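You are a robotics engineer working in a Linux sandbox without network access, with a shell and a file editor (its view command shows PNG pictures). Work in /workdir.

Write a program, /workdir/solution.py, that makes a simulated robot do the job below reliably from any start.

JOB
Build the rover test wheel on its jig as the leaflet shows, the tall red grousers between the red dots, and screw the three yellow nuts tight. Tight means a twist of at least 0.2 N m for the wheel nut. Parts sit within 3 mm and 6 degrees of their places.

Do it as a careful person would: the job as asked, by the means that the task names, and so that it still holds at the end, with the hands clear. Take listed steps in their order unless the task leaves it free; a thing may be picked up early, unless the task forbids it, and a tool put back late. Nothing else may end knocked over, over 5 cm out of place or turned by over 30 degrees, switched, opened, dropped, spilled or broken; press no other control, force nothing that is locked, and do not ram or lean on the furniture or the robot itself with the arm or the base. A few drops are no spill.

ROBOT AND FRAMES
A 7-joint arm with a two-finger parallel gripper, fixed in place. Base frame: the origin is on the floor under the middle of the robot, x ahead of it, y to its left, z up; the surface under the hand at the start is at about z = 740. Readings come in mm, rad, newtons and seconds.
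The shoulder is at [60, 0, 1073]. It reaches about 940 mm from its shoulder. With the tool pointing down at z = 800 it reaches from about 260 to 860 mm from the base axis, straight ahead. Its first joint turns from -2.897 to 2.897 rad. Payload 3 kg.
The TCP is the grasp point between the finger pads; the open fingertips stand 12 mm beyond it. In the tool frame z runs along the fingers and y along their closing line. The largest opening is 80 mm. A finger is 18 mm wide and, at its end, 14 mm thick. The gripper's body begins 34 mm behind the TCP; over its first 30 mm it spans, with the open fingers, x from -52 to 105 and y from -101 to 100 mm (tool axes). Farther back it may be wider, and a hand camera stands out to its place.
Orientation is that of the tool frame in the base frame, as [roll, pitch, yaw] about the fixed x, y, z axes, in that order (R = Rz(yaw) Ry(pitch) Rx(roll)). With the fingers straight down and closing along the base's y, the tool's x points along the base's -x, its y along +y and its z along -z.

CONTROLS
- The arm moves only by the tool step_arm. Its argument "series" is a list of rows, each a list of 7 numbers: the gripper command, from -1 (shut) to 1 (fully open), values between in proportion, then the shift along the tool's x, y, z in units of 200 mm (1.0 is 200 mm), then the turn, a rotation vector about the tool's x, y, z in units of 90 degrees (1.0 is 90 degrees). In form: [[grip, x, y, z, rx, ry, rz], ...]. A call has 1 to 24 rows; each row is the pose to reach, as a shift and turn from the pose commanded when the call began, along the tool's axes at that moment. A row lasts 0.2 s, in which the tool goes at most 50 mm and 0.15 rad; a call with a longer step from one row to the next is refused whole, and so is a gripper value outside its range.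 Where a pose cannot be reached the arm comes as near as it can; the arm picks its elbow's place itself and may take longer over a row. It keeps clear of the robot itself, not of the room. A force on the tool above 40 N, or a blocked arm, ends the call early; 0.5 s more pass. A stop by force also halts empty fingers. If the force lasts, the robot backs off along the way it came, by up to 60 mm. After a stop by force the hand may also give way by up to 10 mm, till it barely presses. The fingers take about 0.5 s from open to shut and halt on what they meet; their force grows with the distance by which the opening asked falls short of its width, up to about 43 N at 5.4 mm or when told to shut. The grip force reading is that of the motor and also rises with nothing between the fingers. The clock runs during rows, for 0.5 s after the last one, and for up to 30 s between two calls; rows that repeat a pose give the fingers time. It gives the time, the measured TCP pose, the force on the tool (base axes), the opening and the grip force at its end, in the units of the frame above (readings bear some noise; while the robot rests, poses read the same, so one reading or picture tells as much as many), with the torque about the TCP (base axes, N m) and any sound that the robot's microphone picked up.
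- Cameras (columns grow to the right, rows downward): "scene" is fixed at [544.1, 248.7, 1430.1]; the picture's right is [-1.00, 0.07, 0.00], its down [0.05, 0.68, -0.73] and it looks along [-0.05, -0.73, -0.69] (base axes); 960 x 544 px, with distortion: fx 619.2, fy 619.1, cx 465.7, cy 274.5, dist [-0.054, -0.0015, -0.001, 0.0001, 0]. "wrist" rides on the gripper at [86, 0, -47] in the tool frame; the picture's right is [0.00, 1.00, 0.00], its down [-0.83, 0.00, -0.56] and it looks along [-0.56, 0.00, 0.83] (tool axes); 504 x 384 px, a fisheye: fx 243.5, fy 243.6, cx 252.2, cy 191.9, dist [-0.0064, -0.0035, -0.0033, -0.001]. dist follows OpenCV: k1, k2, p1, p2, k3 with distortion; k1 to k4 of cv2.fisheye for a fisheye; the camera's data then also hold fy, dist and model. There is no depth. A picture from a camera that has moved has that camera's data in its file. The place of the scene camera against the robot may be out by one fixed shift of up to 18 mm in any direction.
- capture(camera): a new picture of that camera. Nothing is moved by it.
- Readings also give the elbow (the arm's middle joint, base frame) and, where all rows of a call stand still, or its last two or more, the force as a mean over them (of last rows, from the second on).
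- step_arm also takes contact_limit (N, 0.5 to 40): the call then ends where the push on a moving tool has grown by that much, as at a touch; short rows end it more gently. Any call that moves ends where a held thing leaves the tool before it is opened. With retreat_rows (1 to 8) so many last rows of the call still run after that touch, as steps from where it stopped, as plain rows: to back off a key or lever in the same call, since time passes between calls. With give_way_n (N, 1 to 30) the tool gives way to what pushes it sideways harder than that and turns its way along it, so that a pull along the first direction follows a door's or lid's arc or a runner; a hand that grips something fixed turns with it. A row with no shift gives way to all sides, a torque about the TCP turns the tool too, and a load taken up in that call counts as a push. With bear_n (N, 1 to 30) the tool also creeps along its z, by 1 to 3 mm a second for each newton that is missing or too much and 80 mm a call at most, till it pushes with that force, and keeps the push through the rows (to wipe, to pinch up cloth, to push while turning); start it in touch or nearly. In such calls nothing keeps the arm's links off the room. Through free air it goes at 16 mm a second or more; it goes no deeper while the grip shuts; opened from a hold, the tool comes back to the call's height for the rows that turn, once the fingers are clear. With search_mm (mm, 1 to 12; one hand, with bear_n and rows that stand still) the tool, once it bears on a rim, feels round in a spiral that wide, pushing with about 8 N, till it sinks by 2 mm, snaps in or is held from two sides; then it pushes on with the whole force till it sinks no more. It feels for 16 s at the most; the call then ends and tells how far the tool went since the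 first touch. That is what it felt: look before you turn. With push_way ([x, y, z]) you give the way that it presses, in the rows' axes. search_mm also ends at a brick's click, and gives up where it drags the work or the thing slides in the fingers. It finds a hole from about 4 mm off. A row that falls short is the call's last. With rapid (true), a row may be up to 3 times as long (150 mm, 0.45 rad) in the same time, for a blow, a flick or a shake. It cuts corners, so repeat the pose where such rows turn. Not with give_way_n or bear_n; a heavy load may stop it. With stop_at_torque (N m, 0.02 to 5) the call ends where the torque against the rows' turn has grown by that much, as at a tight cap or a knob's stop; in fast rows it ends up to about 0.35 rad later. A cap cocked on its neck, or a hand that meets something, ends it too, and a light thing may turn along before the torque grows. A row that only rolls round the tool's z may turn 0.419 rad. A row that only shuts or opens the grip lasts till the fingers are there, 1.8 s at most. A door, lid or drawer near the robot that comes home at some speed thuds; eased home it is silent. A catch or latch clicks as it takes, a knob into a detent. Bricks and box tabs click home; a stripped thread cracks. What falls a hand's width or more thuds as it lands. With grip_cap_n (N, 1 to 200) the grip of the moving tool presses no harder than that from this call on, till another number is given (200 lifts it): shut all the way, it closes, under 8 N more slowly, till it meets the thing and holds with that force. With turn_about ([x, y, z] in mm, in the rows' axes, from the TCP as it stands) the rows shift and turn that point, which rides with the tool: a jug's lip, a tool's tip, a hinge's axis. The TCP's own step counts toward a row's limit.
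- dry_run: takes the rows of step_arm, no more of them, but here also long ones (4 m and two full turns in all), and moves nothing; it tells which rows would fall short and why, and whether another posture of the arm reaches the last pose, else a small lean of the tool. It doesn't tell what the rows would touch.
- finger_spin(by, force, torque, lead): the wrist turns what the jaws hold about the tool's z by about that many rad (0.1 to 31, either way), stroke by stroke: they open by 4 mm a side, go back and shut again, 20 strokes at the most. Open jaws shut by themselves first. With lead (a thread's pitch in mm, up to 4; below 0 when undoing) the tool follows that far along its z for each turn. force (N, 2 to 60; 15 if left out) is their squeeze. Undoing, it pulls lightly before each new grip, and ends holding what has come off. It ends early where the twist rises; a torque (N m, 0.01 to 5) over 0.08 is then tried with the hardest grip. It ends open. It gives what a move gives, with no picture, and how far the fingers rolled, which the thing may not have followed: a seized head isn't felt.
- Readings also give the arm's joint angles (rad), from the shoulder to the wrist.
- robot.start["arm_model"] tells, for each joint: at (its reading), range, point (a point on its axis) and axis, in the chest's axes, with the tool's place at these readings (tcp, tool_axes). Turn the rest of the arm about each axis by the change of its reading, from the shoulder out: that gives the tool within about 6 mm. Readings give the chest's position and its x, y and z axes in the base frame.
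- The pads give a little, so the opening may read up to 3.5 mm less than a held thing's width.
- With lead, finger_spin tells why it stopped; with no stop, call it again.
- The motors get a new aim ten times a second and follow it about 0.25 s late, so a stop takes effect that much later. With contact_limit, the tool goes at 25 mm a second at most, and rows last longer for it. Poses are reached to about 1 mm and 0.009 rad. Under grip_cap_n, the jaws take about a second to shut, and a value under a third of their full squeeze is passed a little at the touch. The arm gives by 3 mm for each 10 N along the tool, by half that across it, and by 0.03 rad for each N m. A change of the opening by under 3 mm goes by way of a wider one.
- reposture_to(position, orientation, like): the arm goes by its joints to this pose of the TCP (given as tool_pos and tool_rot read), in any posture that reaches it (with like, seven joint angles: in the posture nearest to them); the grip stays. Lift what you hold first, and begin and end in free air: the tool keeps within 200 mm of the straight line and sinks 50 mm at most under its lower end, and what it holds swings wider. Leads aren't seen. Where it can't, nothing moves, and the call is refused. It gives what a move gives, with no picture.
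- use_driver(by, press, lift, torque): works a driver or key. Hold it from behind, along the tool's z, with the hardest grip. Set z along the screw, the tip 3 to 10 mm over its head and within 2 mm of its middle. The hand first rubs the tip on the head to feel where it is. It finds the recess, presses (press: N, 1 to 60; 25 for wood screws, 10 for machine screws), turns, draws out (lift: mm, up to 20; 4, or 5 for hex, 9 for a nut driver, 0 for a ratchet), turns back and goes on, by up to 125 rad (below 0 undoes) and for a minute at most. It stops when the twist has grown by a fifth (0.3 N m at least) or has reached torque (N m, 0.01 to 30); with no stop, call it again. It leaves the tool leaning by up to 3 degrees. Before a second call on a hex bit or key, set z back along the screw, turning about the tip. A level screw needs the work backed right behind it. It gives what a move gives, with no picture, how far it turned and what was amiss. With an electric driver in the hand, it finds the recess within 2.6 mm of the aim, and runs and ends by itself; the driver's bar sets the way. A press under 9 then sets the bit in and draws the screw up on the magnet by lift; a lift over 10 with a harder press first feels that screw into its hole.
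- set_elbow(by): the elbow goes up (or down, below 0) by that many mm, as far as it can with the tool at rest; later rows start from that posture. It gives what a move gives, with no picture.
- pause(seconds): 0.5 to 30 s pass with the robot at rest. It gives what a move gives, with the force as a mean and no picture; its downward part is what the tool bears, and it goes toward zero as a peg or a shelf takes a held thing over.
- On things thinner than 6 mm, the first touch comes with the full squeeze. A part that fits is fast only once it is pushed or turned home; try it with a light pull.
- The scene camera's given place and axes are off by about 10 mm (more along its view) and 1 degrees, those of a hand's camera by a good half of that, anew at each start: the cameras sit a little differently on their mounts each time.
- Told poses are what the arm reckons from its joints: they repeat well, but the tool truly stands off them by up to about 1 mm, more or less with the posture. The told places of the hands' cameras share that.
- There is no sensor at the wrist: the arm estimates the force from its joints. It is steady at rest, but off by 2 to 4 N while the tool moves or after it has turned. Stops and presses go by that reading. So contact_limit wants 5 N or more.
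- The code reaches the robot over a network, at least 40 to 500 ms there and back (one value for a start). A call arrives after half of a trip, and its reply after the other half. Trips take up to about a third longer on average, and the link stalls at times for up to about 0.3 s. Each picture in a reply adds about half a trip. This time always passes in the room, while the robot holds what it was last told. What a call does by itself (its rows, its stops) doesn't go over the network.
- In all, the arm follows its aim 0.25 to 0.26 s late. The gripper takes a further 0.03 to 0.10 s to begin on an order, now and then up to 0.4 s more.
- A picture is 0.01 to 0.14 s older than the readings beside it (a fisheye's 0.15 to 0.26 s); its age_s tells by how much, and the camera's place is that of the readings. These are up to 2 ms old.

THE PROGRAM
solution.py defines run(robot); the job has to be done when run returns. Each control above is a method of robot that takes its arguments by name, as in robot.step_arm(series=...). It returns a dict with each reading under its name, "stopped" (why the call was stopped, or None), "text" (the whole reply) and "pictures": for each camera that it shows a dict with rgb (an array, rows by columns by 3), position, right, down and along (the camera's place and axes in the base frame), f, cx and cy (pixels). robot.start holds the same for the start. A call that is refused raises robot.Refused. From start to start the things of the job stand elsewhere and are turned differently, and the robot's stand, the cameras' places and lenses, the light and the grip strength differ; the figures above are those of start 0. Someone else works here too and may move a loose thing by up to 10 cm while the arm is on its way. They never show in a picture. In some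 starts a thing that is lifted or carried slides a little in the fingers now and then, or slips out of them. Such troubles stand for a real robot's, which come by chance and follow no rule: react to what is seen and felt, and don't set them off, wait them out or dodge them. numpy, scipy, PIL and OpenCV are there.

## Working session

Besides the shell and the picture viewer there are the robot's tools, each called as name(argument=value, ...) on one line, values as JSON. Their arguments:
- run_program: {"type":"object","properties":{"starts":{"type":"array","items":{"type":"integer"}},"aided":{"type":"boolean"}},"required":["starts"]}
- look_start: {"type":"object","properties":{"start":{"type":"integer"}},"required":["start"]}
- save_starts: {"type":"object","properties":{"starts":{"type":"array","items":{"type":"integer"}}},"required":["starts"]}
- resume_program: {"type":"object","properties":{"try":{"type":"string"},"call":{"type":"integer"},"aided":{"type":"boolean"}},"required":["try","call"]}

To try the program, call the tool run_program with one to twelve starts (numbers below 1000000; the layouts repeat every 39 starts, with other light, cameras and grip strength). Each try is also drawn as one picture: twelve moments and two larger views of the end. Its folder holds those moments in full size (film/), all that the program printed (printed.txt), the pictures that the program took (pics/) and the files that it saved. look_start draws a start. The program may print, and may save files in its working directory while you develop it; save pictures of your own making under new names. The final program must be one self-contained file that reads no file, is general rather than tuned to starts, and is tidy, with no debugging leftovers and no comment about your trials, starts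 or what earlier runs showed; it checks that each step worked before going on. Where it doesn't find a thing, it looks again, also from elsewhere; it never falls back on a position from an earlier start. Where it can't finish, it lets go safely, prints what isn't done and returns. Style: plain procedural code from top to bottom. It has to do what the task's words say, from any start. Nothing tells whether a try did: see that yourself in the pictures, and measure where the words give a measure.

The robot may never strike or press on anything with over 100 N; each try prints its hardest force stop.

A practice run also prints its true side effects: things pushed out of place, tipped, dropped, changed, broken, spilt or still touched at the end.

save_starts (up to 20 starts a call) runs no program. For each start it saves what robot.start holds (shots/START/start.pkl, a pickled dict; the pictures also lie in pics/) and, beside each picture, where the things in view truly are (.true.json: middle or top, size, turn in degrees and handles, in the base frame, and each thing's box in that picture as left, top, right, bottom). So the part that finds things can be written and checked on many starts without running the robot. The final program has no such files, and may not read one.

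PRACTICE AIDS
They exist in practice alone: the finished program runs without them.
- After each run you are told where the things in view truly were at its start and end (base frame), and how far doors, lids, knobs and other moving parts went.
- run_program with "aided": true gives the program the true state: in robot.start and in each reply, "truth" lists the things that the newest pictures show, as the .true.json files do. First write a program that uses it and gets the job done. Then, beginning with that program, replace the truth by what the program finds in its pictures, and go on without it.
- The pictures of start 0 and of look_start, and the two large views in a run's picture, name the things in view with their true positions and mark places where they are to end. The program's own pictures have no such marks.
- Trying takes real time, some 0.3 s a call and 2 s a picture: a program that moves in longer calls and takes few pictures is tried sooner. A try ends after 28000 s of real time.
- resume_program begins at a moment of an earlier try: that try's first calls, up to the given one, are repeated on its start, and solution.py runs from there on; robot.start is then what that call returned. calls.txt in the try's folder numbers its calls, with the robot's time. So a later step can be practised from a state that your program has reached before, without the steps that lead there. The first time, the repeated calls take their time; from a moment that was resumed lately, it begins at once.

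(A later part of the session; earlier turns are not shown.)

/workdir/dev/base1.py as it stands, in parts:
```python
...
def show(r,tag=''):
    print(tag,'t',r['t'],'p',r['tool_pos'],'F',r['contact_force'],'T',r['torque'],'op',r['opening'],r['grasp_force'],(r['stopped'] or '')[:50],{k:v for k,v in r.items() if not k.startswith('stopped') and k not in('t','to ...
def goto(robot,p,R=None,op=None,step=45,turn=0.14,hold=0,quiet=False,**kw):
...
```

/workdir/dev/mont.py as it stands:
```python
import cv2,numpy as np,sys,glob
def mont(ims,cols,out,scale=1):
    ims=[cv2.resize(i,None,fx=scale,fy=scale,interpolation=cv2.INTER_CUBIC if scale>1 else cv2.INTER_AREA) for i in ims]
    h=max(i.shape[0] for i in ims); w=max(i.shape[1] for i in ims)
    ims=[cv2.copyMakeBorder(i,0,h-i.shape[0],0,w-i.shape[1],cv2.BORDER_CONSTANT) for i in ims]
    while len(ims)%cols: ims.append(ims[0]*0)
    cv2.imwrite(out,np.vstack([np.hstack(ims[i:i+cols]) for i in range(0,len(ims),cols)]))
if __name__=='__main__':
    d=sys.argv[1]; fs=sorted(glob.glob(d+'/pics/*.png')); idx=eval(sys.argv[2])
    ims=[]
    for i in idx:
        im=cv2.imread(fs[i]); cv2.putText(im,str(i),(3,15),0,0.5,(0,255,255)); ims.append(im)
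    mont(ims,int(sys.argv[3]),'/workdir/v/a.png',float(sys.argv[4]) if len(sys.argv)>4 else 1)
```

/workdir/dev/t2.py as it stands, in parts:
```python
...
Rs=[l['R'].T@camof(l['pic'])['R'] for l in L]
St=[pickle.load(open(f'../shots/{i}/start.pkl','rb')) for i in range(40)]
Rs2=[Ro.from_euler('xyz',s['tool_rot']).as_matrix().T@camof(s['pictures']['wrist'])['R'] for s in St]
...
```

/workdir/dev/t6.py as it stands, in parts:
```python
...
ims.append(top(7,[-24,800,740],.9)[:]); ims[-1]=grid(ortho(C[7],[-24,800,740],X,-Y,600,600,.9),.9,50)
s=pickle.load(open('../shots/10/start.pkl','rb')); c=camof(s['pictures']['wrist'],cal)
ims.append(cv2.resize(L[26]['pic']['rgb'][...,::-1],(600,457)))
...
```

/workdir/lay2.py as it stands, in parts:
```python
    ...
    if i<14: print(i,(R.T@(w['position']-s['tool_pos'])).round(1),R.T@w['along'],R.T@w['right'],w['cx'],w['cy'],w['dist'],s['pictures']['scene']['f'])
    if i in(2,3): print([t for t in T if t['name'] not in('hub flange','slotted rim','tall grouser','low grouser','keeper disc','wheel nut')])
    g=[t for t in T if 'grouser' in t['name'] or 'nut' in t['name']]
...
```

View /workdir/v/a.png

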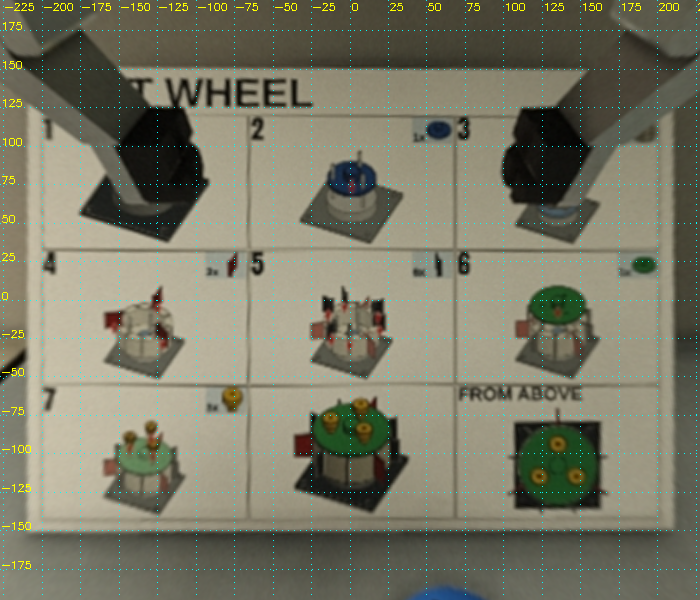

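```bash
mkdir -p /workdir/src; cd /workdir/src; cat > 10_head.py <<'E'
"""Builds the rover test wheel on its jig.

Order of the leaflet: hub flange, slotted rim, three tall grousers, six low
grousers, keeper disc, three nuts.  Every thing is found by fitting a model of
its edges to the pictures of the hand camera, which is calibrated first.
Lengths are mm, angles degrees unless they are joint angles or rotation
vectors, and a pose is a 4 x 4 matrix in the base frame.
"""
import itertools

import cv2
import numpy as np
from numpy.linalg import inv, norm
from scipy.ndimage import gaussian_filter1d
from scipy.optimize import least_squares
from scipy.spatial.transform import Rotation

TABLE = 740.0
SHOULDER = np.array([60.0, 0.0, 1073.0])
STUD_RADIUS = 32.0          # of the circle that the three studs stand on
STUD_TOP = 105.0            # heights over the foot of the jig
FLANGE_SEAT = 30.0
RIM_SEAT = 38.0
KEEPER_SEAT = 88.0
NUT_SEAT = 92.0
THREAD_START = 98.0         # the foot of a nut that rests on the thread
PITCH = 1.0
SLOT_BACK = 48.5            # from the rim's axis to the back of a grouser
SLOT_FLOOR = 5.0
LENGTH = {"tall": 37.5, "low": 25.5}
NAMES = {"flange": "hub flange", "rim": "slotted rim", "tall": "tall grouser",
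         "low": "low grouser", "keeper": "keeper disc", "nut": "wheel nut"}

state = {}


# ---------------------------------------------------------------- poses

def frame(x=0.0, y=0.0, z=0.0, yaw=0.0, pitch=0.0, roll=0.0):
    pose = np.eye(4)
    pose[:3, :3] = Rotation.from_euler("xyz", [roll, pitch, yaw], degrees=True).as_matrix()
    pose[:3, 3] = x, y, z
    return pose


def step_pose(step):
    """Pose (or poses) of a shift and a rotation vector."""
    step = np.asarray(step, float)
    pose = np.tile(np.eye(4), step.shape[:-1] + (1, 1))
    pose[..., :3, :3] = Rotation.from_rotvec(step[..., 3:]).as_matrix()
    pose[..., :3, 3] = step[..., :3]
    return pose


def step_between(a, b):
    """Shift and rotation vector from pose a to pose b, in the axes of a."""
    change = inv(a) @ b
    return np.r_[change[:3, 3], Rotation.from_matrix(change[:3, :3]).as_rotvec()]


def apply(pose, points):
    return points @ np.swapaxes(pose[..., :3, :3], -1, -2) + pose[..., None, :3, 3]


def shifted(pose, x=0.0, y=0.0, z=0.0):
    pose = pose.copy()
    pose[:3, 3] += x, y, z
    return pose


def unit(vectors):
    return vectors / (norm(vectors, axis=-1, keepdims=True) + 1e-9)


def heading(angle):
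    return np.array([np.cos(np.radians(angle)), np.sin(np.radians(angle)), 0.0])


def angle_of(vector):
    return np.degrees(np.arctan2(vector[1], vector[0]))


def wrap(angle, period=360.0):
    return (angle + period / 2) % period - period / 2


def tilt_of(pose):
    return np.degrees(np.arccos(np.clip(pose[2, 2], -1, 1)))


def spread(x, y, z, about_x, about_y, about_z):
    return np.r_[x, y, z, np.radians([about_x, about_y, about_z])]


E
cat > 20_models.py <<'E'
# ---------------------------------------------------------------- models
# A solid is ("box", x0, x1, y0, y1, z0, z1) or ("tube", x, y, inner, outer, z0, z1).
# An edge sample is a row of point, tangent, the normals of its two faces and,
# for the outline of a cylinder, the signed radius.

def line_edge(a, b, normal, other_normal, gap):
    a, b = np.array(a, float), np.array(b, float)
    count = max(1, int(norm(b - a) / gap))
    return [np.r_[a + (b - a) * (k + 0.5) / count, unit(b - a), normal, other_normal, 0]
            for k in range(count)]


def circle_edge(x, y, z, radius, up, outward, gap):
    count = max(8, int(2 * np.pi * radius / gap))
    return [np.r_[[x, y, z] + radius * heading(a), heading(a + 90), 0, 0, up, outward * heading(a), 0]
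            for a in np.arange(count) * 360 / count]


def solid_edges(solid, gap):
    rows = []
    if solid[0] == "tube":
        _, x, y, inner, outer, low, high = solid
        rows += circle_edge(x, y, high, outer, 1, 1, gap) + circle_edge(x, y, low, outer, -1, 1, gap)
        if inner:
            rows += circle_edge(x, y, high, inner, 1, 0, gap) + circle_edge(x, y, low, inner, -1, 0, gap)
        for z in np.arange(low + gap, high - gap / 2, gap):
            rows += [np.r_[x, y, z, 0, 0, 1, np.zeros(6), side * outer] for side in (-1, 1)]
        return rows
    limits, axes = np.reshape(solid[1:], (3, 2)).astype(float), np.eye(3)
    for along, i, j in itertools.product(range(3), (0, 1), (0, 1)):
        u, v = (along + 1) % 3, (along + 2) % 3
        corner = axes[u] * limits[u, i] + axes[v] * limits[v, j]
        a, b = (corner + axes[along] * end for end in limits[along])
        rows += line_edge(a, b, axes[u] * (2 * i - 1), axes[v] * (2 * j - 1), gap)
    return rows


def distance_to(solids, points):
    """Distance of points from the solids, negative inside."""
    nearest = np.full(points.shape[:-1], np.inf)
    x, y, z = points[..., 0], points[..., 1], points[..., 2]
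    for shape, a, b, c, d, low, high in solids:
        gaps = [np.maximum(low - z, z - high)]
        if shape == "box":
            gaps += [np.maximum(a - x, x - b), np.maximum(c - y, y - d)]
        else:
            radius = np.hypot(x - a, y - b)
            gaps.append(np.maximum(c - radius, radius - d) if c else radius - d)
        outside = np.sqrt(sum(np.maximum(gap, 0) ** 2 for gap in gaps))
        nearest = np.minimum(nearest, outside + np.minimum(np.maximum.reduce(gaps), 0))
    return nearest


def make_model(solids, gap, colour, turn, marks=(), rests=None):
    """turn is the smallest turn about z that maps the thing onto itself (0: any);
    rests are the poses in which it can lie on a surface, the upright one first."""
    edges = np.array([row for solid in solids for row in solid_edges(solid, gap)])
    for normal, other in ((6, 9), (9, 6)):
        beyond = edges[:, :3] + 0.2 * edges[:, normal:normal + 3] - 0.2 * edges[:, other:other + 3]
        above = beyond + 0.4 * edges[:, other:other + 3]
        flush = (distance_to(solids, beyond) < 0) & (distance_to(solids, above) > 0)
        edges = edges[~flush]
    hull = edges[edges[:, 12] == 0, :3]
    low, high = hull.min(0), hull.max(0)
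    random = np.random.default_rng(0)
    body = random.uniform(low, high, (4000, 3))
    edges = random.permutation(np.vstack([edges, *marks]))
    return dict(solids=solids, edges=edges, hull=hull, body=body[distance_to(solids, body) < -0.4][:50],
                middle=(low + high) / 2, size=norm(high - low) / 2, colour=colour, turn=turn,
                rests=rests or [np.eye(4)])


def hole_marks(z):
    return [circle_edge(*(STUD_RADIUS * heading(a))[:2], z, 3.35, 1, 0, 1.2) for a in (0, 120, 240)]


def rim_marks():
    up = [0, 0, 1]
    outline = [(60, 1.8), (53.7, 1.8), (53.7, 5.35), (48.1, 5.35)]
    outline += [(r, -side) for r, side in reversed(outline)]
    marks = hole_marks(4.7)
    for a in range(0, 360, 40):
        corners = apply(frame(yaw=a), np.array([(r, side, 50.0) for r, side in outline]))
        marks += [line_edge(p, q, up, up, 2.5) for p, q in zip(corners, corners[1:])]
    for a, side in itertools.product((0, 120, 240), (-12.5, 12.5)):
        marks.append(circle_edge(*(52 * heading(a + side))[:2], 50.1, 3.1, 1, 0, 1.5))
    return marks


def leaflet_marks():
    front = [-1, 0, 0]
    return ([line_edge((0, y, 8), (0, y, 269), front, front, 14) for y in (-67, 67)]
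            + [line_edge((0, -200, z), (0, 200, z), front, front, 14) for z in (94.5, 182.5, 269)])


def grouser_model(kind, colour):
    length = LENGTH[kind]
    droop = np.degrees(np.arctan2(3.3, length - 4.7))
    on_side = frame(z=4.8 + 4.7 * np.sin(np.radians(droop)), pitch=droop, roll=90)
    return make_model([("box", 0, 4.7, -4.8, 4.8, 0, 45), ("box", 4.7, length, -1.5, 1.5, 0, 45)],
                      1.5, colour, 360, rests=[np.eye(4), on_side, frame(pitch=-90)])


MODELS = {
    "jig": make_model(
        [("box", -65, 65, -65, 65, 0, 6), ("tube", 0, 0, 0, 41.3, 6, 29.3)]
        + [("tube", *(STUD_RADIUS * heading(a))[:2], 0, 2.9, 29.3, STUD_TOP) for a in (0, 120, 240)]
        + [("tube", x, y, 0, 4, 6, 9) for x in (-55, 55) for y in (-55, 55)], 4, None, 360),
    "board": make_model([("box", -140, 140, -80, 80, 0, 6)], 7, "grey", 180),
    "leaflet": make_model([("box", 0, 3, -210, 210, 0, 300)], 14, None, 360, leaflet_marks(),
                          [frame(z=5, pitch=30)]),
    "flange": make_model([("tube", 0, 0, 0, 41, 0, 8), ("tube", 0, 0, 0, 13.8, 8, 22.5)],
                         4, "blue", 120, hole_marks(8)),
    "rim": make_model([("tube", 0, 0, 43.3, 60.1, 0, 50), ("tube", 0, 0, 14.4, 43.3, 0, 4.7)],
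                      5, None, 120, rim_marks()),
    "keeper": make_model([("tube", 0, 0, 0, 57.9, 0, 4.2), ("tube", 0, 0, 0, 12.4, 4.2, 16.5)],
                         4, "green", 120, hole_marks(4.2)),
    "tall": grouser_model("tall", "red"),
    "low": grouser_model("low", "black"),
    "nut": make_model([("tube", 0, 0, 3.1, 7, 0, 14), ("tube", 0, 0, 3.1, 12.8, 14, 26)], 2, "yellow", 0,
                      rests=[np.eye(4), frame(z=12.8, pitch=90), frame(z=26, pitch=180)]),
}
CLIPS = [frame(x, y, 6) for x in (-46, 21, 88) for y in (-52, 0, 52)]
CAMERA = frame(85.7, 0, -46.6, pitch=-34.23) @ frame(yaw=90)


def hand_solids(opening):
    """The hand in the tool frame: finger tips, finger roots, body, and the boxes on its two sides."""
    half = opening / 2
    solids = []
    for inner, outer, width, back, front in ((0, 14, 9, -6, 11.5), (6, 19, 10, -14, -6), (8, 25, 10.5, -34, -14)):
        solids += [("box", -width, width, half + inner, half + outer, back, front),
                   ("box", -width, width, -half - outer, -half - inner, back, front)]
    return solids + [("box", -22, 22, -102, 102, -105, -34), ("box", -52, 33, -32, 32, -105, -34),
                     ("box", 70, 106, -16, 16, -80, -34)]


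def middle_of(kind, pose):
    return pose[..., :3, :3] @ MODELS[kind]["middle"] + pose[..., :3, 3]


def twins(kind, pose):
    """All the poses in which the thing looks and fits the same."""
    if kind in LENGTH:
        return [pose, pose @ frame(z=45, roll=180)]
    return [pose @ frame(yaw=a) for a in range(0, 360, MODELS[kind]["turn"] or 15)]


def misfit(kind, pose, wanted):
    """Distance and angle between two poses of a thing."""
    distance = norm(middle_of(kind, pose) - middle_of(kind, wanted))
    if kind == "nut":
        return distance, tilt_of(inv(wanted) @ pose)
    return distance, min(np.degrees(norm(step_between(wanted, twin)[3:])) for twin in twins(kind, pose))


E
cat > 30_vision.py <<'E'
# ---------------------------------------------------------------- pictures

def project(view, points):
    local = (points - view["camera"][:3, 3]) @ view["camera"][:3, :3]
    radius = np.hypot(local[..., 0], local[..., 1]) + 1e-9
    k = view["dist"]
    if view["fisheye"]:
        a = np.minimum(np.arctan2(radius, local[..., 2]), 1.5)
        a2 = a * a
        reach = a * (1 + a2 * (k[0] + a2 * (k[1] + a2 * (k[2] + a2 * k[3]))))
    else:
        a = np.minimum(radius / np.maximum(local[..., 2], 1e-3), 1.5)
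        reach = a * (1 + a * a * (k[0] + a * a * k[1]))
    return local[..., :2] * (reach / radius)[..., None] * view["f"] + view["c"]


def pixels_at(image, places):
    column = np.clip(places[..., 0] + 0.5, 0, image.shape[1] - 1).astype(int)
    row = np.clip(places[..., 1] + 0.5, 0, image.shape[0] - 1).astype(int)
    return image[row, column]


def edge_field(image, blur, floor):
    """Per pixel, the direction of the gradient as a doubled angle, of length near 1 on clear edges."""
    smooth = cv2.GaussianBlur(image, (0, 0), blur)
    gx, gy = (cv2.Sobel(smooth, cv2.CV_32F, *order) / 8 for order in ((1, 0), (0, 1)))
    xx, yy, xy = (gx * gx).sum(2), (gy * gy).sum(2), (gx * gy).sum(2)
    floor = floor * (0.5 + smooth.mean(2) / 100)
    return np.dstack([xx - yy, 2 * xy]) / (xx + yy + floor ** 2)[..., None]


def colour_map(view, colour):
    """Per pixel, from 0 to 1, how well it has the colour."""
    if colour not in view:
        image = cv2.GaussianBlur(view["image"], (0, 0), 0.8) / view["white"]
        hue, saturation, value = cv2.split(cv2.cvtColor(image + 0.03, cv2.COLOR_RGB2HSV))
        if colour == "grey":
            fit = np.clip((0.8 - value) / 0.2, 0, 1)
        elif colour == "black":
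            around = cv2.morphologyEx(value, cv2.MORPH_CLOSE, np.ones((91, 91), np.uint8))
            fit = np.clip((0.85 - value / around) / 0.35, 0, 1) * np.clip((0.5 - saturation) / 0.15, 0, 1)
        else:
            middle, width = {"red": (0, 20), "yellow": (47, 20), "green": (130, 40), "blue": (218, 35)}[colour]
            fit = np.clip((width - abs(wrap(hue - middle))) / 8, 0, 1) * np.clip((saturation - 0.2) / 0.15, 0, 1)
        view[colour] = fit.astype(np.float32)
    return view[colour]


def told_camera(picture):
    pose = frame(*picture["position"])
    axes = np.column_stack([picture["right"], picture["down"], picture["along"]])
    pose[:3, :3] = Rotation.from_matrix(axes).as_matrix()
    return pose


def mount_view(view):
    """Places a view of the hand camera by the present calibration, and masks the hand in it."""
    view["tool"] = shifted(view["told"], *-state["camera_shift"]) @ inv(CAMERA)
    view["camera"] = view["tool"] @ CAMERA @ step_pose(state["mount"])
    rows, columns = np.indices(view["free"].shape)
    hand = (np.hypot(columns - view["c"][0], rows - view["c"][1]) > 1.01 * view["f"][0]).astype(np.uint8)
    for solid in hand_solids(view["opening"])[:7]:
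        outline = apply(view["tool"], np.array(solid_edges(solid, 4))[:, :3])
        hull = cv2.convexHull(project(view, outline).astype(np.int32))
        if solid[4] - solid[3] < 100:
            cv2.fillConvexPoly(hand, hull, 1)
    front = project(view, apply(view["tool"], np.array([(22.0, y, -34) for y in range(-102, 103, 12)])))
    cv2.fillPoly(hand, [np.vstack([front, [front[-1, 0], 999], [front[0, 0], 999]]).astype(np.int32)], 1)
    margin = 7 if state["mount"].any() else 41
    view["free"][3:-3, 3:-3] = 1 - cv2.dilate(hand, np.ones((margin, margin), np.uint8))[3:-3, 3:-3]


def make_view(picture, opening):
    image = picture["rgb"].astype(np.float32)
    pale = image[(image.min(2) > 0.72 * image.max(2)) & (image.max(2) > 60)]
    white = np.median(pale, axis=0) if len(pale) > 500 else np.full(3, 120.0)
    view = dict(image=image, white=white.astype(np.float32), field=edge_field(image, 1.0, 2.5),
                free=np.zeros(image.shape[:2], np.float32), told=told_camera(picture),
                camera=told_camera(picture), opening=opening, fisheye=picture["model"] == "fisheye",
                f=np.array([picture["f"], picture["fy"]]), c=np.array([picture["cx"], picture["cy"]]),
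                dist=picture["dist"])
    view["free"][3:-3, 3:-3] = 1
    if view["fisheye"]:
        mount_view(view)
    return view


# ---------------------------------------------------------------- fitting models to pictures

def facing_edges(edges, eye):
    """Places of the edge samples for an eye (or eyes) in the model's frame, and which of them face it."""
    rays = eye[..., None, :] - edges[:, :3]
    facing = ((rays * edges[:, 6:9]).sum(-1) > 0) | ((rays * edges[:, 9:12]).sum(-1) > 0) | (edges[:, 12] != 0)
    sideways = unit(rays[..., [1, 0, 2]] * [-1, 1, 0])
    return edges[:, :3] + edges[:, 12:] * sideways, facing


def visible_edges(kind, pose, eye, others=()):
    """Points and tangents, in the model's frame, of the edges that nothing hides from the eye."""
    model = MODELS[kind]
    eye = apply(inv(pose), eye)[0]
    points, facing = facing_edges(model["edges"], eye)
    points, tangents = points[facing], model["edges"][facing, 3:6]
    steps = np.r_[1.2:12:1.2, 12:100:2.5]
    rays = points[:, None] + unit(eye - points)[:, None] * steps[:, None]
    clear = distance_to(model["solids"], rays).min(1) > -0.25
    for other in others:
        shape = MODELS[other["kind"]]
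        apart = norm(middle_of(other["kind"], other["pose"]) - middle_of(kind, pose))
        if apart < model["size"] + shape["size"] + 90:
            clear &= distance_to(shape["solids"], apply(inv(other["pose"]) @ pose, rays[:, 2:])).min(1) > -0.4
    return points[clear], tangents[clear]


def edge_normals(view, points, tangents):
    places = project(view, points)
    along = unit(project(view, points + 0.2 * tangents) - places)
    return places, along[..., ::-1] * [-1, 1]


def agreement(field, normals):
    nx, ny = normals[..., 0], normals[..., 1]
    return field[..., 0] * (nx * nx - ny * ny) + field[..., 1] * 2 * nx * ny


def colour_share(kind, poses, view):
    model = MODELS[kind]
    places = project(view, apply(poses, model["body"]))
    free = pixels_at(view["free"], places)
    return (pixels_at(colour_map(view, model["colour"]), places) * free).sum(-1) / (free.sum(-1) + 1)


def quick_score(kind, poses, views):
    """How well each of many poses fits the views; hidden edges are only roughly left out."""
    edges = MODELS[kind]["edges"][:160]
    total = np.zeros(len(poses))
    for view in views:
        points, facing = facing_edges(edges, apply(inv(poses), view["camera"][None, :3, 3])[:, 0])
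        places, normals = edge_normals(view, apply(poses, points), edges[:, 3:6] @ poses[:, :3, :3].swapaxes(1, 2))
        counted = facing * pixels_at(view["free"], places)
        total += (agreement(pixels_at(view["field"], places), normals) * counted).sum(1) / (counted.sum(1) + 15)
        if MODELS[kind]["colour"]:
            total += 0.5 * colour_share(kind, poses, view)
    return total / len(views)


def anneal(kind, pose, views, reach, pivot, count=300):
    """Random search about a pose, over steps of about reach in the pivot's frame."""
    random = np.random.default_rng(1)
    best = np.zeros((1, 6))
    for scale, number, keep in ((1, 3 * count, 30), (0.4, count, 20), (0.2, count, 10), (0.1, count, 5), (0.05, count, 1)):
        steps = best[random.integers(len(best), size=number)] + random.uniform(-1, 1, (number, 6)) * reach * scale
        steps = np.vstack([best, steps])
        scores = quick_score(kind, pivot @ step_pose(steps) @ inv(pivot) @ pose, views)
        best = steps[np.argsort(-scores)[:keep]]
    return best[0]


def match_edges(view, pose, points, tangents, window):
    """Looks across each edge sample, window pixels either way, for the edge in the picture."""
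    places, normals = edge_normals(view, apply(pose, points), tangents @ pose[:3, :3].T)
    inside = pixels_at(view["free"], places) > 0
    points, places, normals = points[inside], places[inside], normals[inside]
    if not len(points):
        return dict(view=view, points=points, places=places, normals=normals, weights=np.zeros(0))
    offsets = np.arange(-window - 1.5, window + 1.51, 0.25)
    line = (places[:, None] + offsets[:, None] * normals[:, None]).astype(np.float32)
    along = (normals[:, None, ::-1] * [-1, 1]).astype(np.float32)
    profile = sum(cv2.remap(view["image"], line + k * along, None, cv2.INTER_CUBIC,
                            borderMode=cv2.BORDER_REPLICATE) for k in (-1, 0, 1)) / 3
    slope = norm(gaussian_filter1d(profile, 2.2, axis=1, order=1), axis=2)[:, 5:-5] * 4
    offsets = offsets[6:-6]
    before, here, after = slope[:, :-2], slope[:, 1:-1], slope[:, 2:]
    peaks = np.sqrt(here) * (here >= before) * (here > after) * np.exp(-(offsets / window) ** 2)
    at = np.arange(len(points)), peaks.argmax(1)
    fraction = (before[at] - after[at]) / (2 * (before[at] - 2 * here[at] + after[at]) - 1e-9)
    places = places + normals * (offsets[at[1]] + 0.25 * np.clip(fraction, -1, 1))[:, None]
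    weights = np.clip(1.5 * agreement(pixels_at(view["field"], places), normals) - 0.3, 0, 1) * (peaks[at] > 0)
    return dict(view=view, points=points, places=places, normals=normals, weights=weights)


def edge_errors(match, poses):
    return ((project(match["view"], apply(poses, match["points"])) - match["places"]) * match["normals"]).sum(-1)


def fit(kind, pose, views, reach, others=(), pivot=None, search=True):
    """Best pose within about reach of the given one, and how well the pictures bear it out.

    reach is in the axes of pivot, by default the base's axes at the thing's middle."""
    if pivot is None:
        pivot = frame(*middle_of(kind, pose))
    local = inv(pivot) @ pose
    step = anneal(kind, pose, views, reach, pivot) if search else np.zeros(6)
    probes = np.diag(spread(0.05, 0.05, 0.05, 0.05, 0.05, 0.05))
    prior = np.diag(1 / (reach + 1e-6) ** 2)
    pose = pivot @ step_pose(step) @ local
    edges = [visible_edges(kind, pose, view["camera"][:3, 3], others) for view in views]
    for window in (4, 3, 2, 1.5, 1.5):
        matches = [match_edges(view, pose, *seen, window) for view, seen in zip(views, edges)]
        weights = np.concatenate([match["weights"] for match in matches])
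        for _ in range(3):
            poses = pivot @ step_pose(np.vstack([step, step + probes])) @ local
            errors = np.concatenate([edge_errors(match, poses) for match in matches], axis=1)
            slopes = (errors[1:] - errors[0]) / probes.diagonal()[:, None]
            trusted = slopes * weights / (1 + (errors[0] / (0.3 * window)) ** 2)
            step = step - np.linalg.solve(trusted @ slopes.T + prior, trusted @ errors[0] + prior @ step)
        pose = pivot @ step_pose(step) @ local
    edge_share = (weights * np.exp(-(errors[0] / 1.0) ** 2)).sum() / (len(weights) + 10)
    colour = np.mean([colour_share(kind, pose, view) for view in views]) if MODELS[kind]["colour"] else 1.0
    return dict(kind=kind, pose=pose, quality=edge_share * min(1.0, colour / 0.6), step=step, matches=matches)


def sweep(kind, rest, view, centre, radius, count):
    """The count likeliest places of a thing that lies in the pose rest, within radius of centre."""
    model = MODELS[kind]
    cell = np.clip(model["size"] / 20, 1.5, 4)
    half, rim = int(radius / cell), int(model["size"] / cell) + 2
    ticks = np.arange(-half - rim, half + rim + 1) * cell
    ground = np.dstack([*np.meshgrid(ticks + centre[0], ticks + centre[1]), np.zeros((len(ticks),) * 2)])
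    rest = shifted(rest, *-middle_of(kind, rest)[:2], TABLE)
    points, tangents = visible_edges(kind, rest, np.array([0, 0, TABLE + 1000.0]))
    points, tangents = apply(rest, points), tangents @ rest[:3, :3].T
    level = abs(tangents[:, 2]) < 0.5
    points, normals = points[level][:90], unit(tangents[level][:90, [1, 0, 2]] * [-1, 1, 0])
    body = apply(rest, model["body"][:25])
    heights = np.round(points[:, 2] / 4) * 4
    fields = {}
    for height in set(heights):
        places = project(view, ground + [0, 0, points[heights == height, 2].mean()]).astype(np.float32)
        field = edge_field(cv2.remap(view["image"], places, None, cv2.INTER_LINEAR), 0.9, 4.0)
        fields[height] = cv2.split(field * cv2.remap(view["free"], places, None, cv2.INTER_NEAREST)[..., None])
    if model["colour"]:
        places = project(view, ground + [0, 0, body[:, 2].mean()]).astype(np.float32)
        tint = cv2.remap(colour_map(view, model["colour"]) * view["free"], places, None, cv2.INTER_LINEAR)

    def window(image, point):
        column, row = np.round(point[:2] / cell).astype(int) + rim
        return image[row:row + 2 * half + 1, column:column + 2 * half + 1]

    best = np.full((2 * half + 1,) * 2, -1, np.float32)
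    best_yaw = np.zeros_like(best)
    turn = max(model["turn"], 1) if abs(rest[2, 2]) > 0.99 else 360
    for yaw in np.arange(0, turn, np.degrees(2 * cell / model["size"])):
        turned = frame(yaw=yaw)
        score = np.zeros_like(best)
        for point, (nx, ny, _), height in zip(apply(turned, points), apply(turned, normals), heights):
            for part, share in zip(fields[height], (nx * nx - ny * ny, 2 * nx * ny)):
                cv2.scaleAdd(window(part, point), share / len(points), score, score)
        for point in apply(turned, body) if model["colour"] else ():
            cv2.scaleAdd(window(tint, point), 0.6 / len(body), score, score)
        best_yaw[score > best] = yaw
        best = np.maximum(best, score)
    poses = []
    for _ in range(count):
        row, column = np.unravel_index(best.argmax(), best.shape)
        poses.append(frame(*ground[row + rim, column + rim], yaw=best_yaw[row, column]) @ rest)
        cv2.circle(best, (int(column), int(row)), int(min(20, 0.7 * model["size"]) / cell), -1, -1)
    return poses


E
cd ../dev; cat > lib.py <<'E'
import glob,pickle,json,time,sys
for _f in sorted(glob.glob('/workdir/src/*.py')): exec(compile(open(_f).read(),_f,'exec'))
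from mont import mont
np.set_printoptions(precision=2,suppress=True,linewidth=200)
state.update(camera_shift=np.zeros(3),mount=np.zeros(6))
def draw(view,things,scale=2,crop=None,gamma=0.7):
    im=(255*(view['image'][...,::-1]/255)**gamma).astype(np.uint8)
    im=cv2.resize(im,None,fx=scale,fy=scale,interpolation=cv2.INTER_CUBIC)
    for t in things:
        P,_=visible_edges(t['kind'],t['pose'],view['camera'][:3,3],[o for o in things if o is not t])
        for u in project(view,apply(t['pose'],P)):
            cv2.circle(im,tuple(((u+.5)*scale-.5).round().astype(int).tolist()),1 if scale>=2 else 0,(0,255,0) if pixels_at(view['free'],u) else (255,0,255),-1)
    if crop:
        c=project(view,middle_of(things[0]['kind'],things[0]['pose']))*scale
        im=cv2.getRectSubPix(im,(crop,crop),(float(c[0]),float(c[1])))
    return im
def desc(t):
    p=t['pose']; return '%s %s yaw %.1f tilt %.1f q %.2f'%(t['kind'],middle_of(t['kind'],p).round(2),angle_of(p[:,0]),tilt_of(p),t.get('quality',0))
E
cat > t8.py <<'E'
from lib import *
print({k:len(m['edges']) for k,m in MODELS.items()})
for i in range(39):
    s=pickle.load(open(f'../shots/{i}/start.pkl','rb')); t0=time.time()
    v=make_view(s['pictures']['scene'],80)
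    c=v['camera']; ctr=c[:3,3]+c[:3,2]*(TABLE-c[2,3])/c[2,2]
    F=[fit('jig',p,[v],spread(6,6,10,1,1,4)) for p in sweep('jig',np.eye(4),v,ctr,500,3)]
    J=max(F,key=lambda f:f['quality'])
    K=max([fit('keeper',p,[v],spread(6,6,.1,.1,.1,4)) for p in sweep('keeper',np.eye(4),v,ctr,500,1)],key=lambda f:f['quality'])
    T=json.load(open(f'../shots/{i}/pics/000_scene.true.json'))['things']
    k=[t for t in T if t['name']=='keeper disc'][0]; e=K['pose'][:2,3]-k['centre'][:2]
    j=fit('jig',frame(*J['pose'][:2,3],740,yaw=angle_of(J['pose'][:,0])),[v],spread(20,20,.01,.01,.01,4))['pose'][:2,3]-e
    g=[t for t in T if 'grouser' in t['name']]; M=inv(frame(*g[5]['centre'],yaw=g[0]['yaw']))
    print(i,[round(f['quality'],2) for f in F].__repr__().replace('np.float64',''),j.round(),'r',round(norm(j-[60,0])),'az',round(angle_of(j-[60,0])),'yaw',round(angle_of(J['pose'][:,0])),g[0]['yaw'],'inrack',apply(M,np.r_[j,0])[0,:2].round(),'e',e.round(),'ctr',(ctr[:2]-j).round(),'%.1fs'%(time.time()-t0))
E
python3 t8.py
```

```text
{'jig': 618, 'board': 252, 'leaflet': 328, 'flange': 229, 'rim': 609, 'keeper': 273, 'tall': 360, 'low': 328, 'nut': 180}
0 [(0.47), (0.18), (0.12)] [ 535. -366.] r 600 az -38 yaw -134 -55.0 inrack [-89. 209.] e [-13.  11.] ctr [ -45. -116.] 1.1s
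1 [(0.58), (0.18), (0.25)] [508. 460.] r 641 az 46 yaw -45 57.0 inrack [-31. 201.] e [-14.  14.] ctr [-52.  75.] 1.1s
2 [(0.66), (0.16), (0.19)] [472. 495.] r 644 az 50 yaw 44 50.0 inrack [  7. 208.] e [-14.   9.] ctr [140. -91.] 1.1s
3 [(0.52), (0.12), (0.15)] [-19. 639.] r 643 az 97 yaw 180 84.0 inrack [-39. 202.] e [ 14. -18.] ctr [74. 47.] 1.0s
4 [(0.46), (0.31), (0.3)] [635. 122.] r 588 az 12 yaw 180 0.0 inrack [ 62. 215.] e [-11.  -0.] ctr [19. -5.] 1.1s
5 [(0.52), (0.19), (0.22)] [187. 639.] r 652 az 79 yaw -180 104.0 inrack [ 41. 197.] e [-15. -13.] ctr [ 96. -10.] 1.1s
6 [(0.44), (0.15), (0.18)] [636.  67.] r 580 az 7 yaw 90 1.0 inrack [ 63. 225.] e [13.  5.] ctr [ -25. -168.] 1.1s
7 [(0.56), (0.17), (0.22)] [642. 220.] r 622 az 21 yaw -179 -11.0 inrack [-28. 203.] e [-50.  -4.] ctr [13. 91.] 1.1s
8 [(0.43), (0.13), (0.2)] [476. 568.] r 704 az 54 yaw 135 46.0 inrack [  2. 226.] e [ 3. -4.] ctr [ 184. -120.] 1.1s
9 [(0.52), (0.22), (0.26)] [436. 533.] r 653 az 55 yaw -45 38.0 inrack [-66. 227.] e [ 1. -4.] ctr [ 68. -60.] 1.1s
10 [(0.75), (0.23), (0.2)] [-15. 635.] r 639 az 97 yaw 89 84.0 inrack [-75. 202.] e [-10.  18.] ctr [-44.  21.] 1.1s
11 [(0.49), (0.16), (0.3)] [639.  68.] r 583 az 7 yaw 89 -10.0 inrack [-48. 216.] e [-12.  21.] ctr [ -7. -87.] 1.0s
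12 [(0.54), (0.13), (0.14)] [583. 392.] r 653 az 37 yaw -135 51.0 inrack [-12. 213.] e [-6. 12.] ctr [ 50. -90.] 1.0s
13 [(0.56), (0.19), (0.14)] [514. 533.] r 700 az 50 yaw 136 46.0 inrack [ -6. 218.] e [11. -6.] ctr [  33. -143.] 1.0s
14 [(0.57), (0.21), (0.21)] [ 85. 690.] r 690 az 88 yaw -89 83.0 inrack [ 46. 199.] e [-11. -11.] ctr [-119.  -50.] 1.0s
15 [(0.52), (0.24), (0.17)] [545. 491.] r 690 az 45 yaw 134 40.0 inrack [-69. 222.] e [-5. -1.] ctr [-62. 125.] 1.1s
16 [(0.49), (0.18), (0.26)] [372. 604.] r 680 az 63 yaw -44 42.0 inrack [-57. 203.] e [-13.  -3.] ctr [120. -54.] 1.0s
17 [(0.62), (0.13), (0.22)] [641. 313.] r 660 az 28 yaw -179 -5.0 inrack [-52. 216.] e [-10. -13.] ctr [ 74. 134.] 1.0s
18 [(0.6), (0.13), (0.2)] [442. 524.] r 648 az 54 yaw -45 63.0 inrack [ 37. 175.] e [-7. 20.] ctr [-85. 108.] 1.0s
19 [(0.5), (0.18), (0.16)] [636.  70.] r 580 az 7 yaw 180 -6.0 inrack [-78. 190.] e [7. 8.] ctr [  46. -113.] 1.0s
20 [(0.54), (0.15), (0.14)] [639. 320.] r 661 az 29 yaw 90 1.0 inrack [ 39. 232.] e [-13.  -4.] ctr [ -19. -139.] 1.0s
21 [(0.57), (0.27), (0.21)] [ 390. -509.] r 607 az -57 yaw 135 -38.0 inrack [-54. 171.] e [ 0. -8.] ctr [92. 39.] 1.0s
22 [(0.56), (0.15), (0.17)] [479. 492.] r 646 az 50 yaw 135 36.0 inrack [-13. 198.] e [  8. -13.] ctr [ 76. -84.] 1.0s
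23 [(0.5), (0.16), (0.15)] [188. 637.] r 650 az 79 yaw 179 97.0 inrack [ 42. 170.] e [ 2. -7.] ctr [185.   1.] 0.9s
24 [(0.54), (0.15), (0.17)] [735.  64.] r 678 az 5 yaw -90 1.0 inrack [ 34. 159.] e [ 27. -23.] ctr [-38. -99.] 0.9s
25 [(0.56), (0.16), (0.2)] [430. 544.] r 658 az 56 yaw 134 44.0 inrack [ 29. 233.] e [ 37. -40.] ctr [-56.  62.] 1.0s
26 [(0.42), (0.16), (0.26)] [ 22. 636.] r 637 az 93 yaw 180 104.0 inrack [ 24. 211.] e [-42. -35.] ctr [141.  -5.] 1.0s
27 [(0.57), (0.27), (0.2)] [440. 531.] r 653 az 54 yaw 135 44.0 inrack [-41. 198.] e [-1.  8.] ctr [-46.  81.] 1.0s
28 [(0.52), (0.17), (0.18)] [-19. 633.] r 638 az 97 yaw 179 89.0 inrack [-54. 219.] e [-9. -3.] ctr [104.  73.] 1.0s
29 [(0.55), (0.1), (0.23)] [636. -38.] r 577 az -4 yaw -180 -1.0 inrack [ 49. 182.] e [ 8. 14.] ctr [-35.  94.] 1.0s
30 [(0.49), (0.15), (0.19)] [640.  66.] r 583 az 7 yaw 90 11.0 inrack [ 71. 204.] e [ -9. -10.] ctr [-75. -84.] 1.0s
31 [(0.53), (0.25), (0.18)] [511. 464.] r 647 az 46 yaw -44 49.0 inrack [ 50. 200.] e [ -1. -19.] ctr [-98.  23.] 1.0s
32 [(0.56), (0.18), (0.19)] [-20. 641.] r 646 az 97 yaw -89 87.0 inrack [ -7. 239.] e [14. 13.] ctr [-72. -35.] 1.0s
33 [(0.54), (0.21), (0.14)] [178. 638.] r 648 az 80 yaw 180 85.0 inrack [ 22. 201.] e [  1. -11.] ctr [-9. 14.] 1.1s
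34 [(0.46), (0.15), (0.15)] [ 75. 688.] r 688 az 89 yaw 179 96.0 inrack [ -2. 230.] e [-9.  2.] ctr [100.  35.] 1.0s
35 [(0.6), (0.25), (0.28)] [635.  61.] r 578 az 6 yaw 90 1.0 inrack [  7. 226.] e [ 3. 12.] ctr [-15.  33.] 1.0s
36 [(0.43), (0.22), (0.13)] [ 469. -578.] r 708 az -55 yaw 45 -32.0 inrack [124. 194.] e [ 5. -6.] ctr [-132.  -59.] 1.0s
37 [(0.58), (0.23), (0.2)] [234. 686.] r 708 az 76 yaw -90 96.0 inrack [ 70. 176.] e [ -3. -16.] ctr [-30.  25.] 1.0s
38 [(0.44), (0.12), (0.27)] [-22. 637.] r 642 az 97 yaw 180 98.0 inrack [ 19. 227.] e [ -4. -21.] ctr [149.   4.] 1.0s
```

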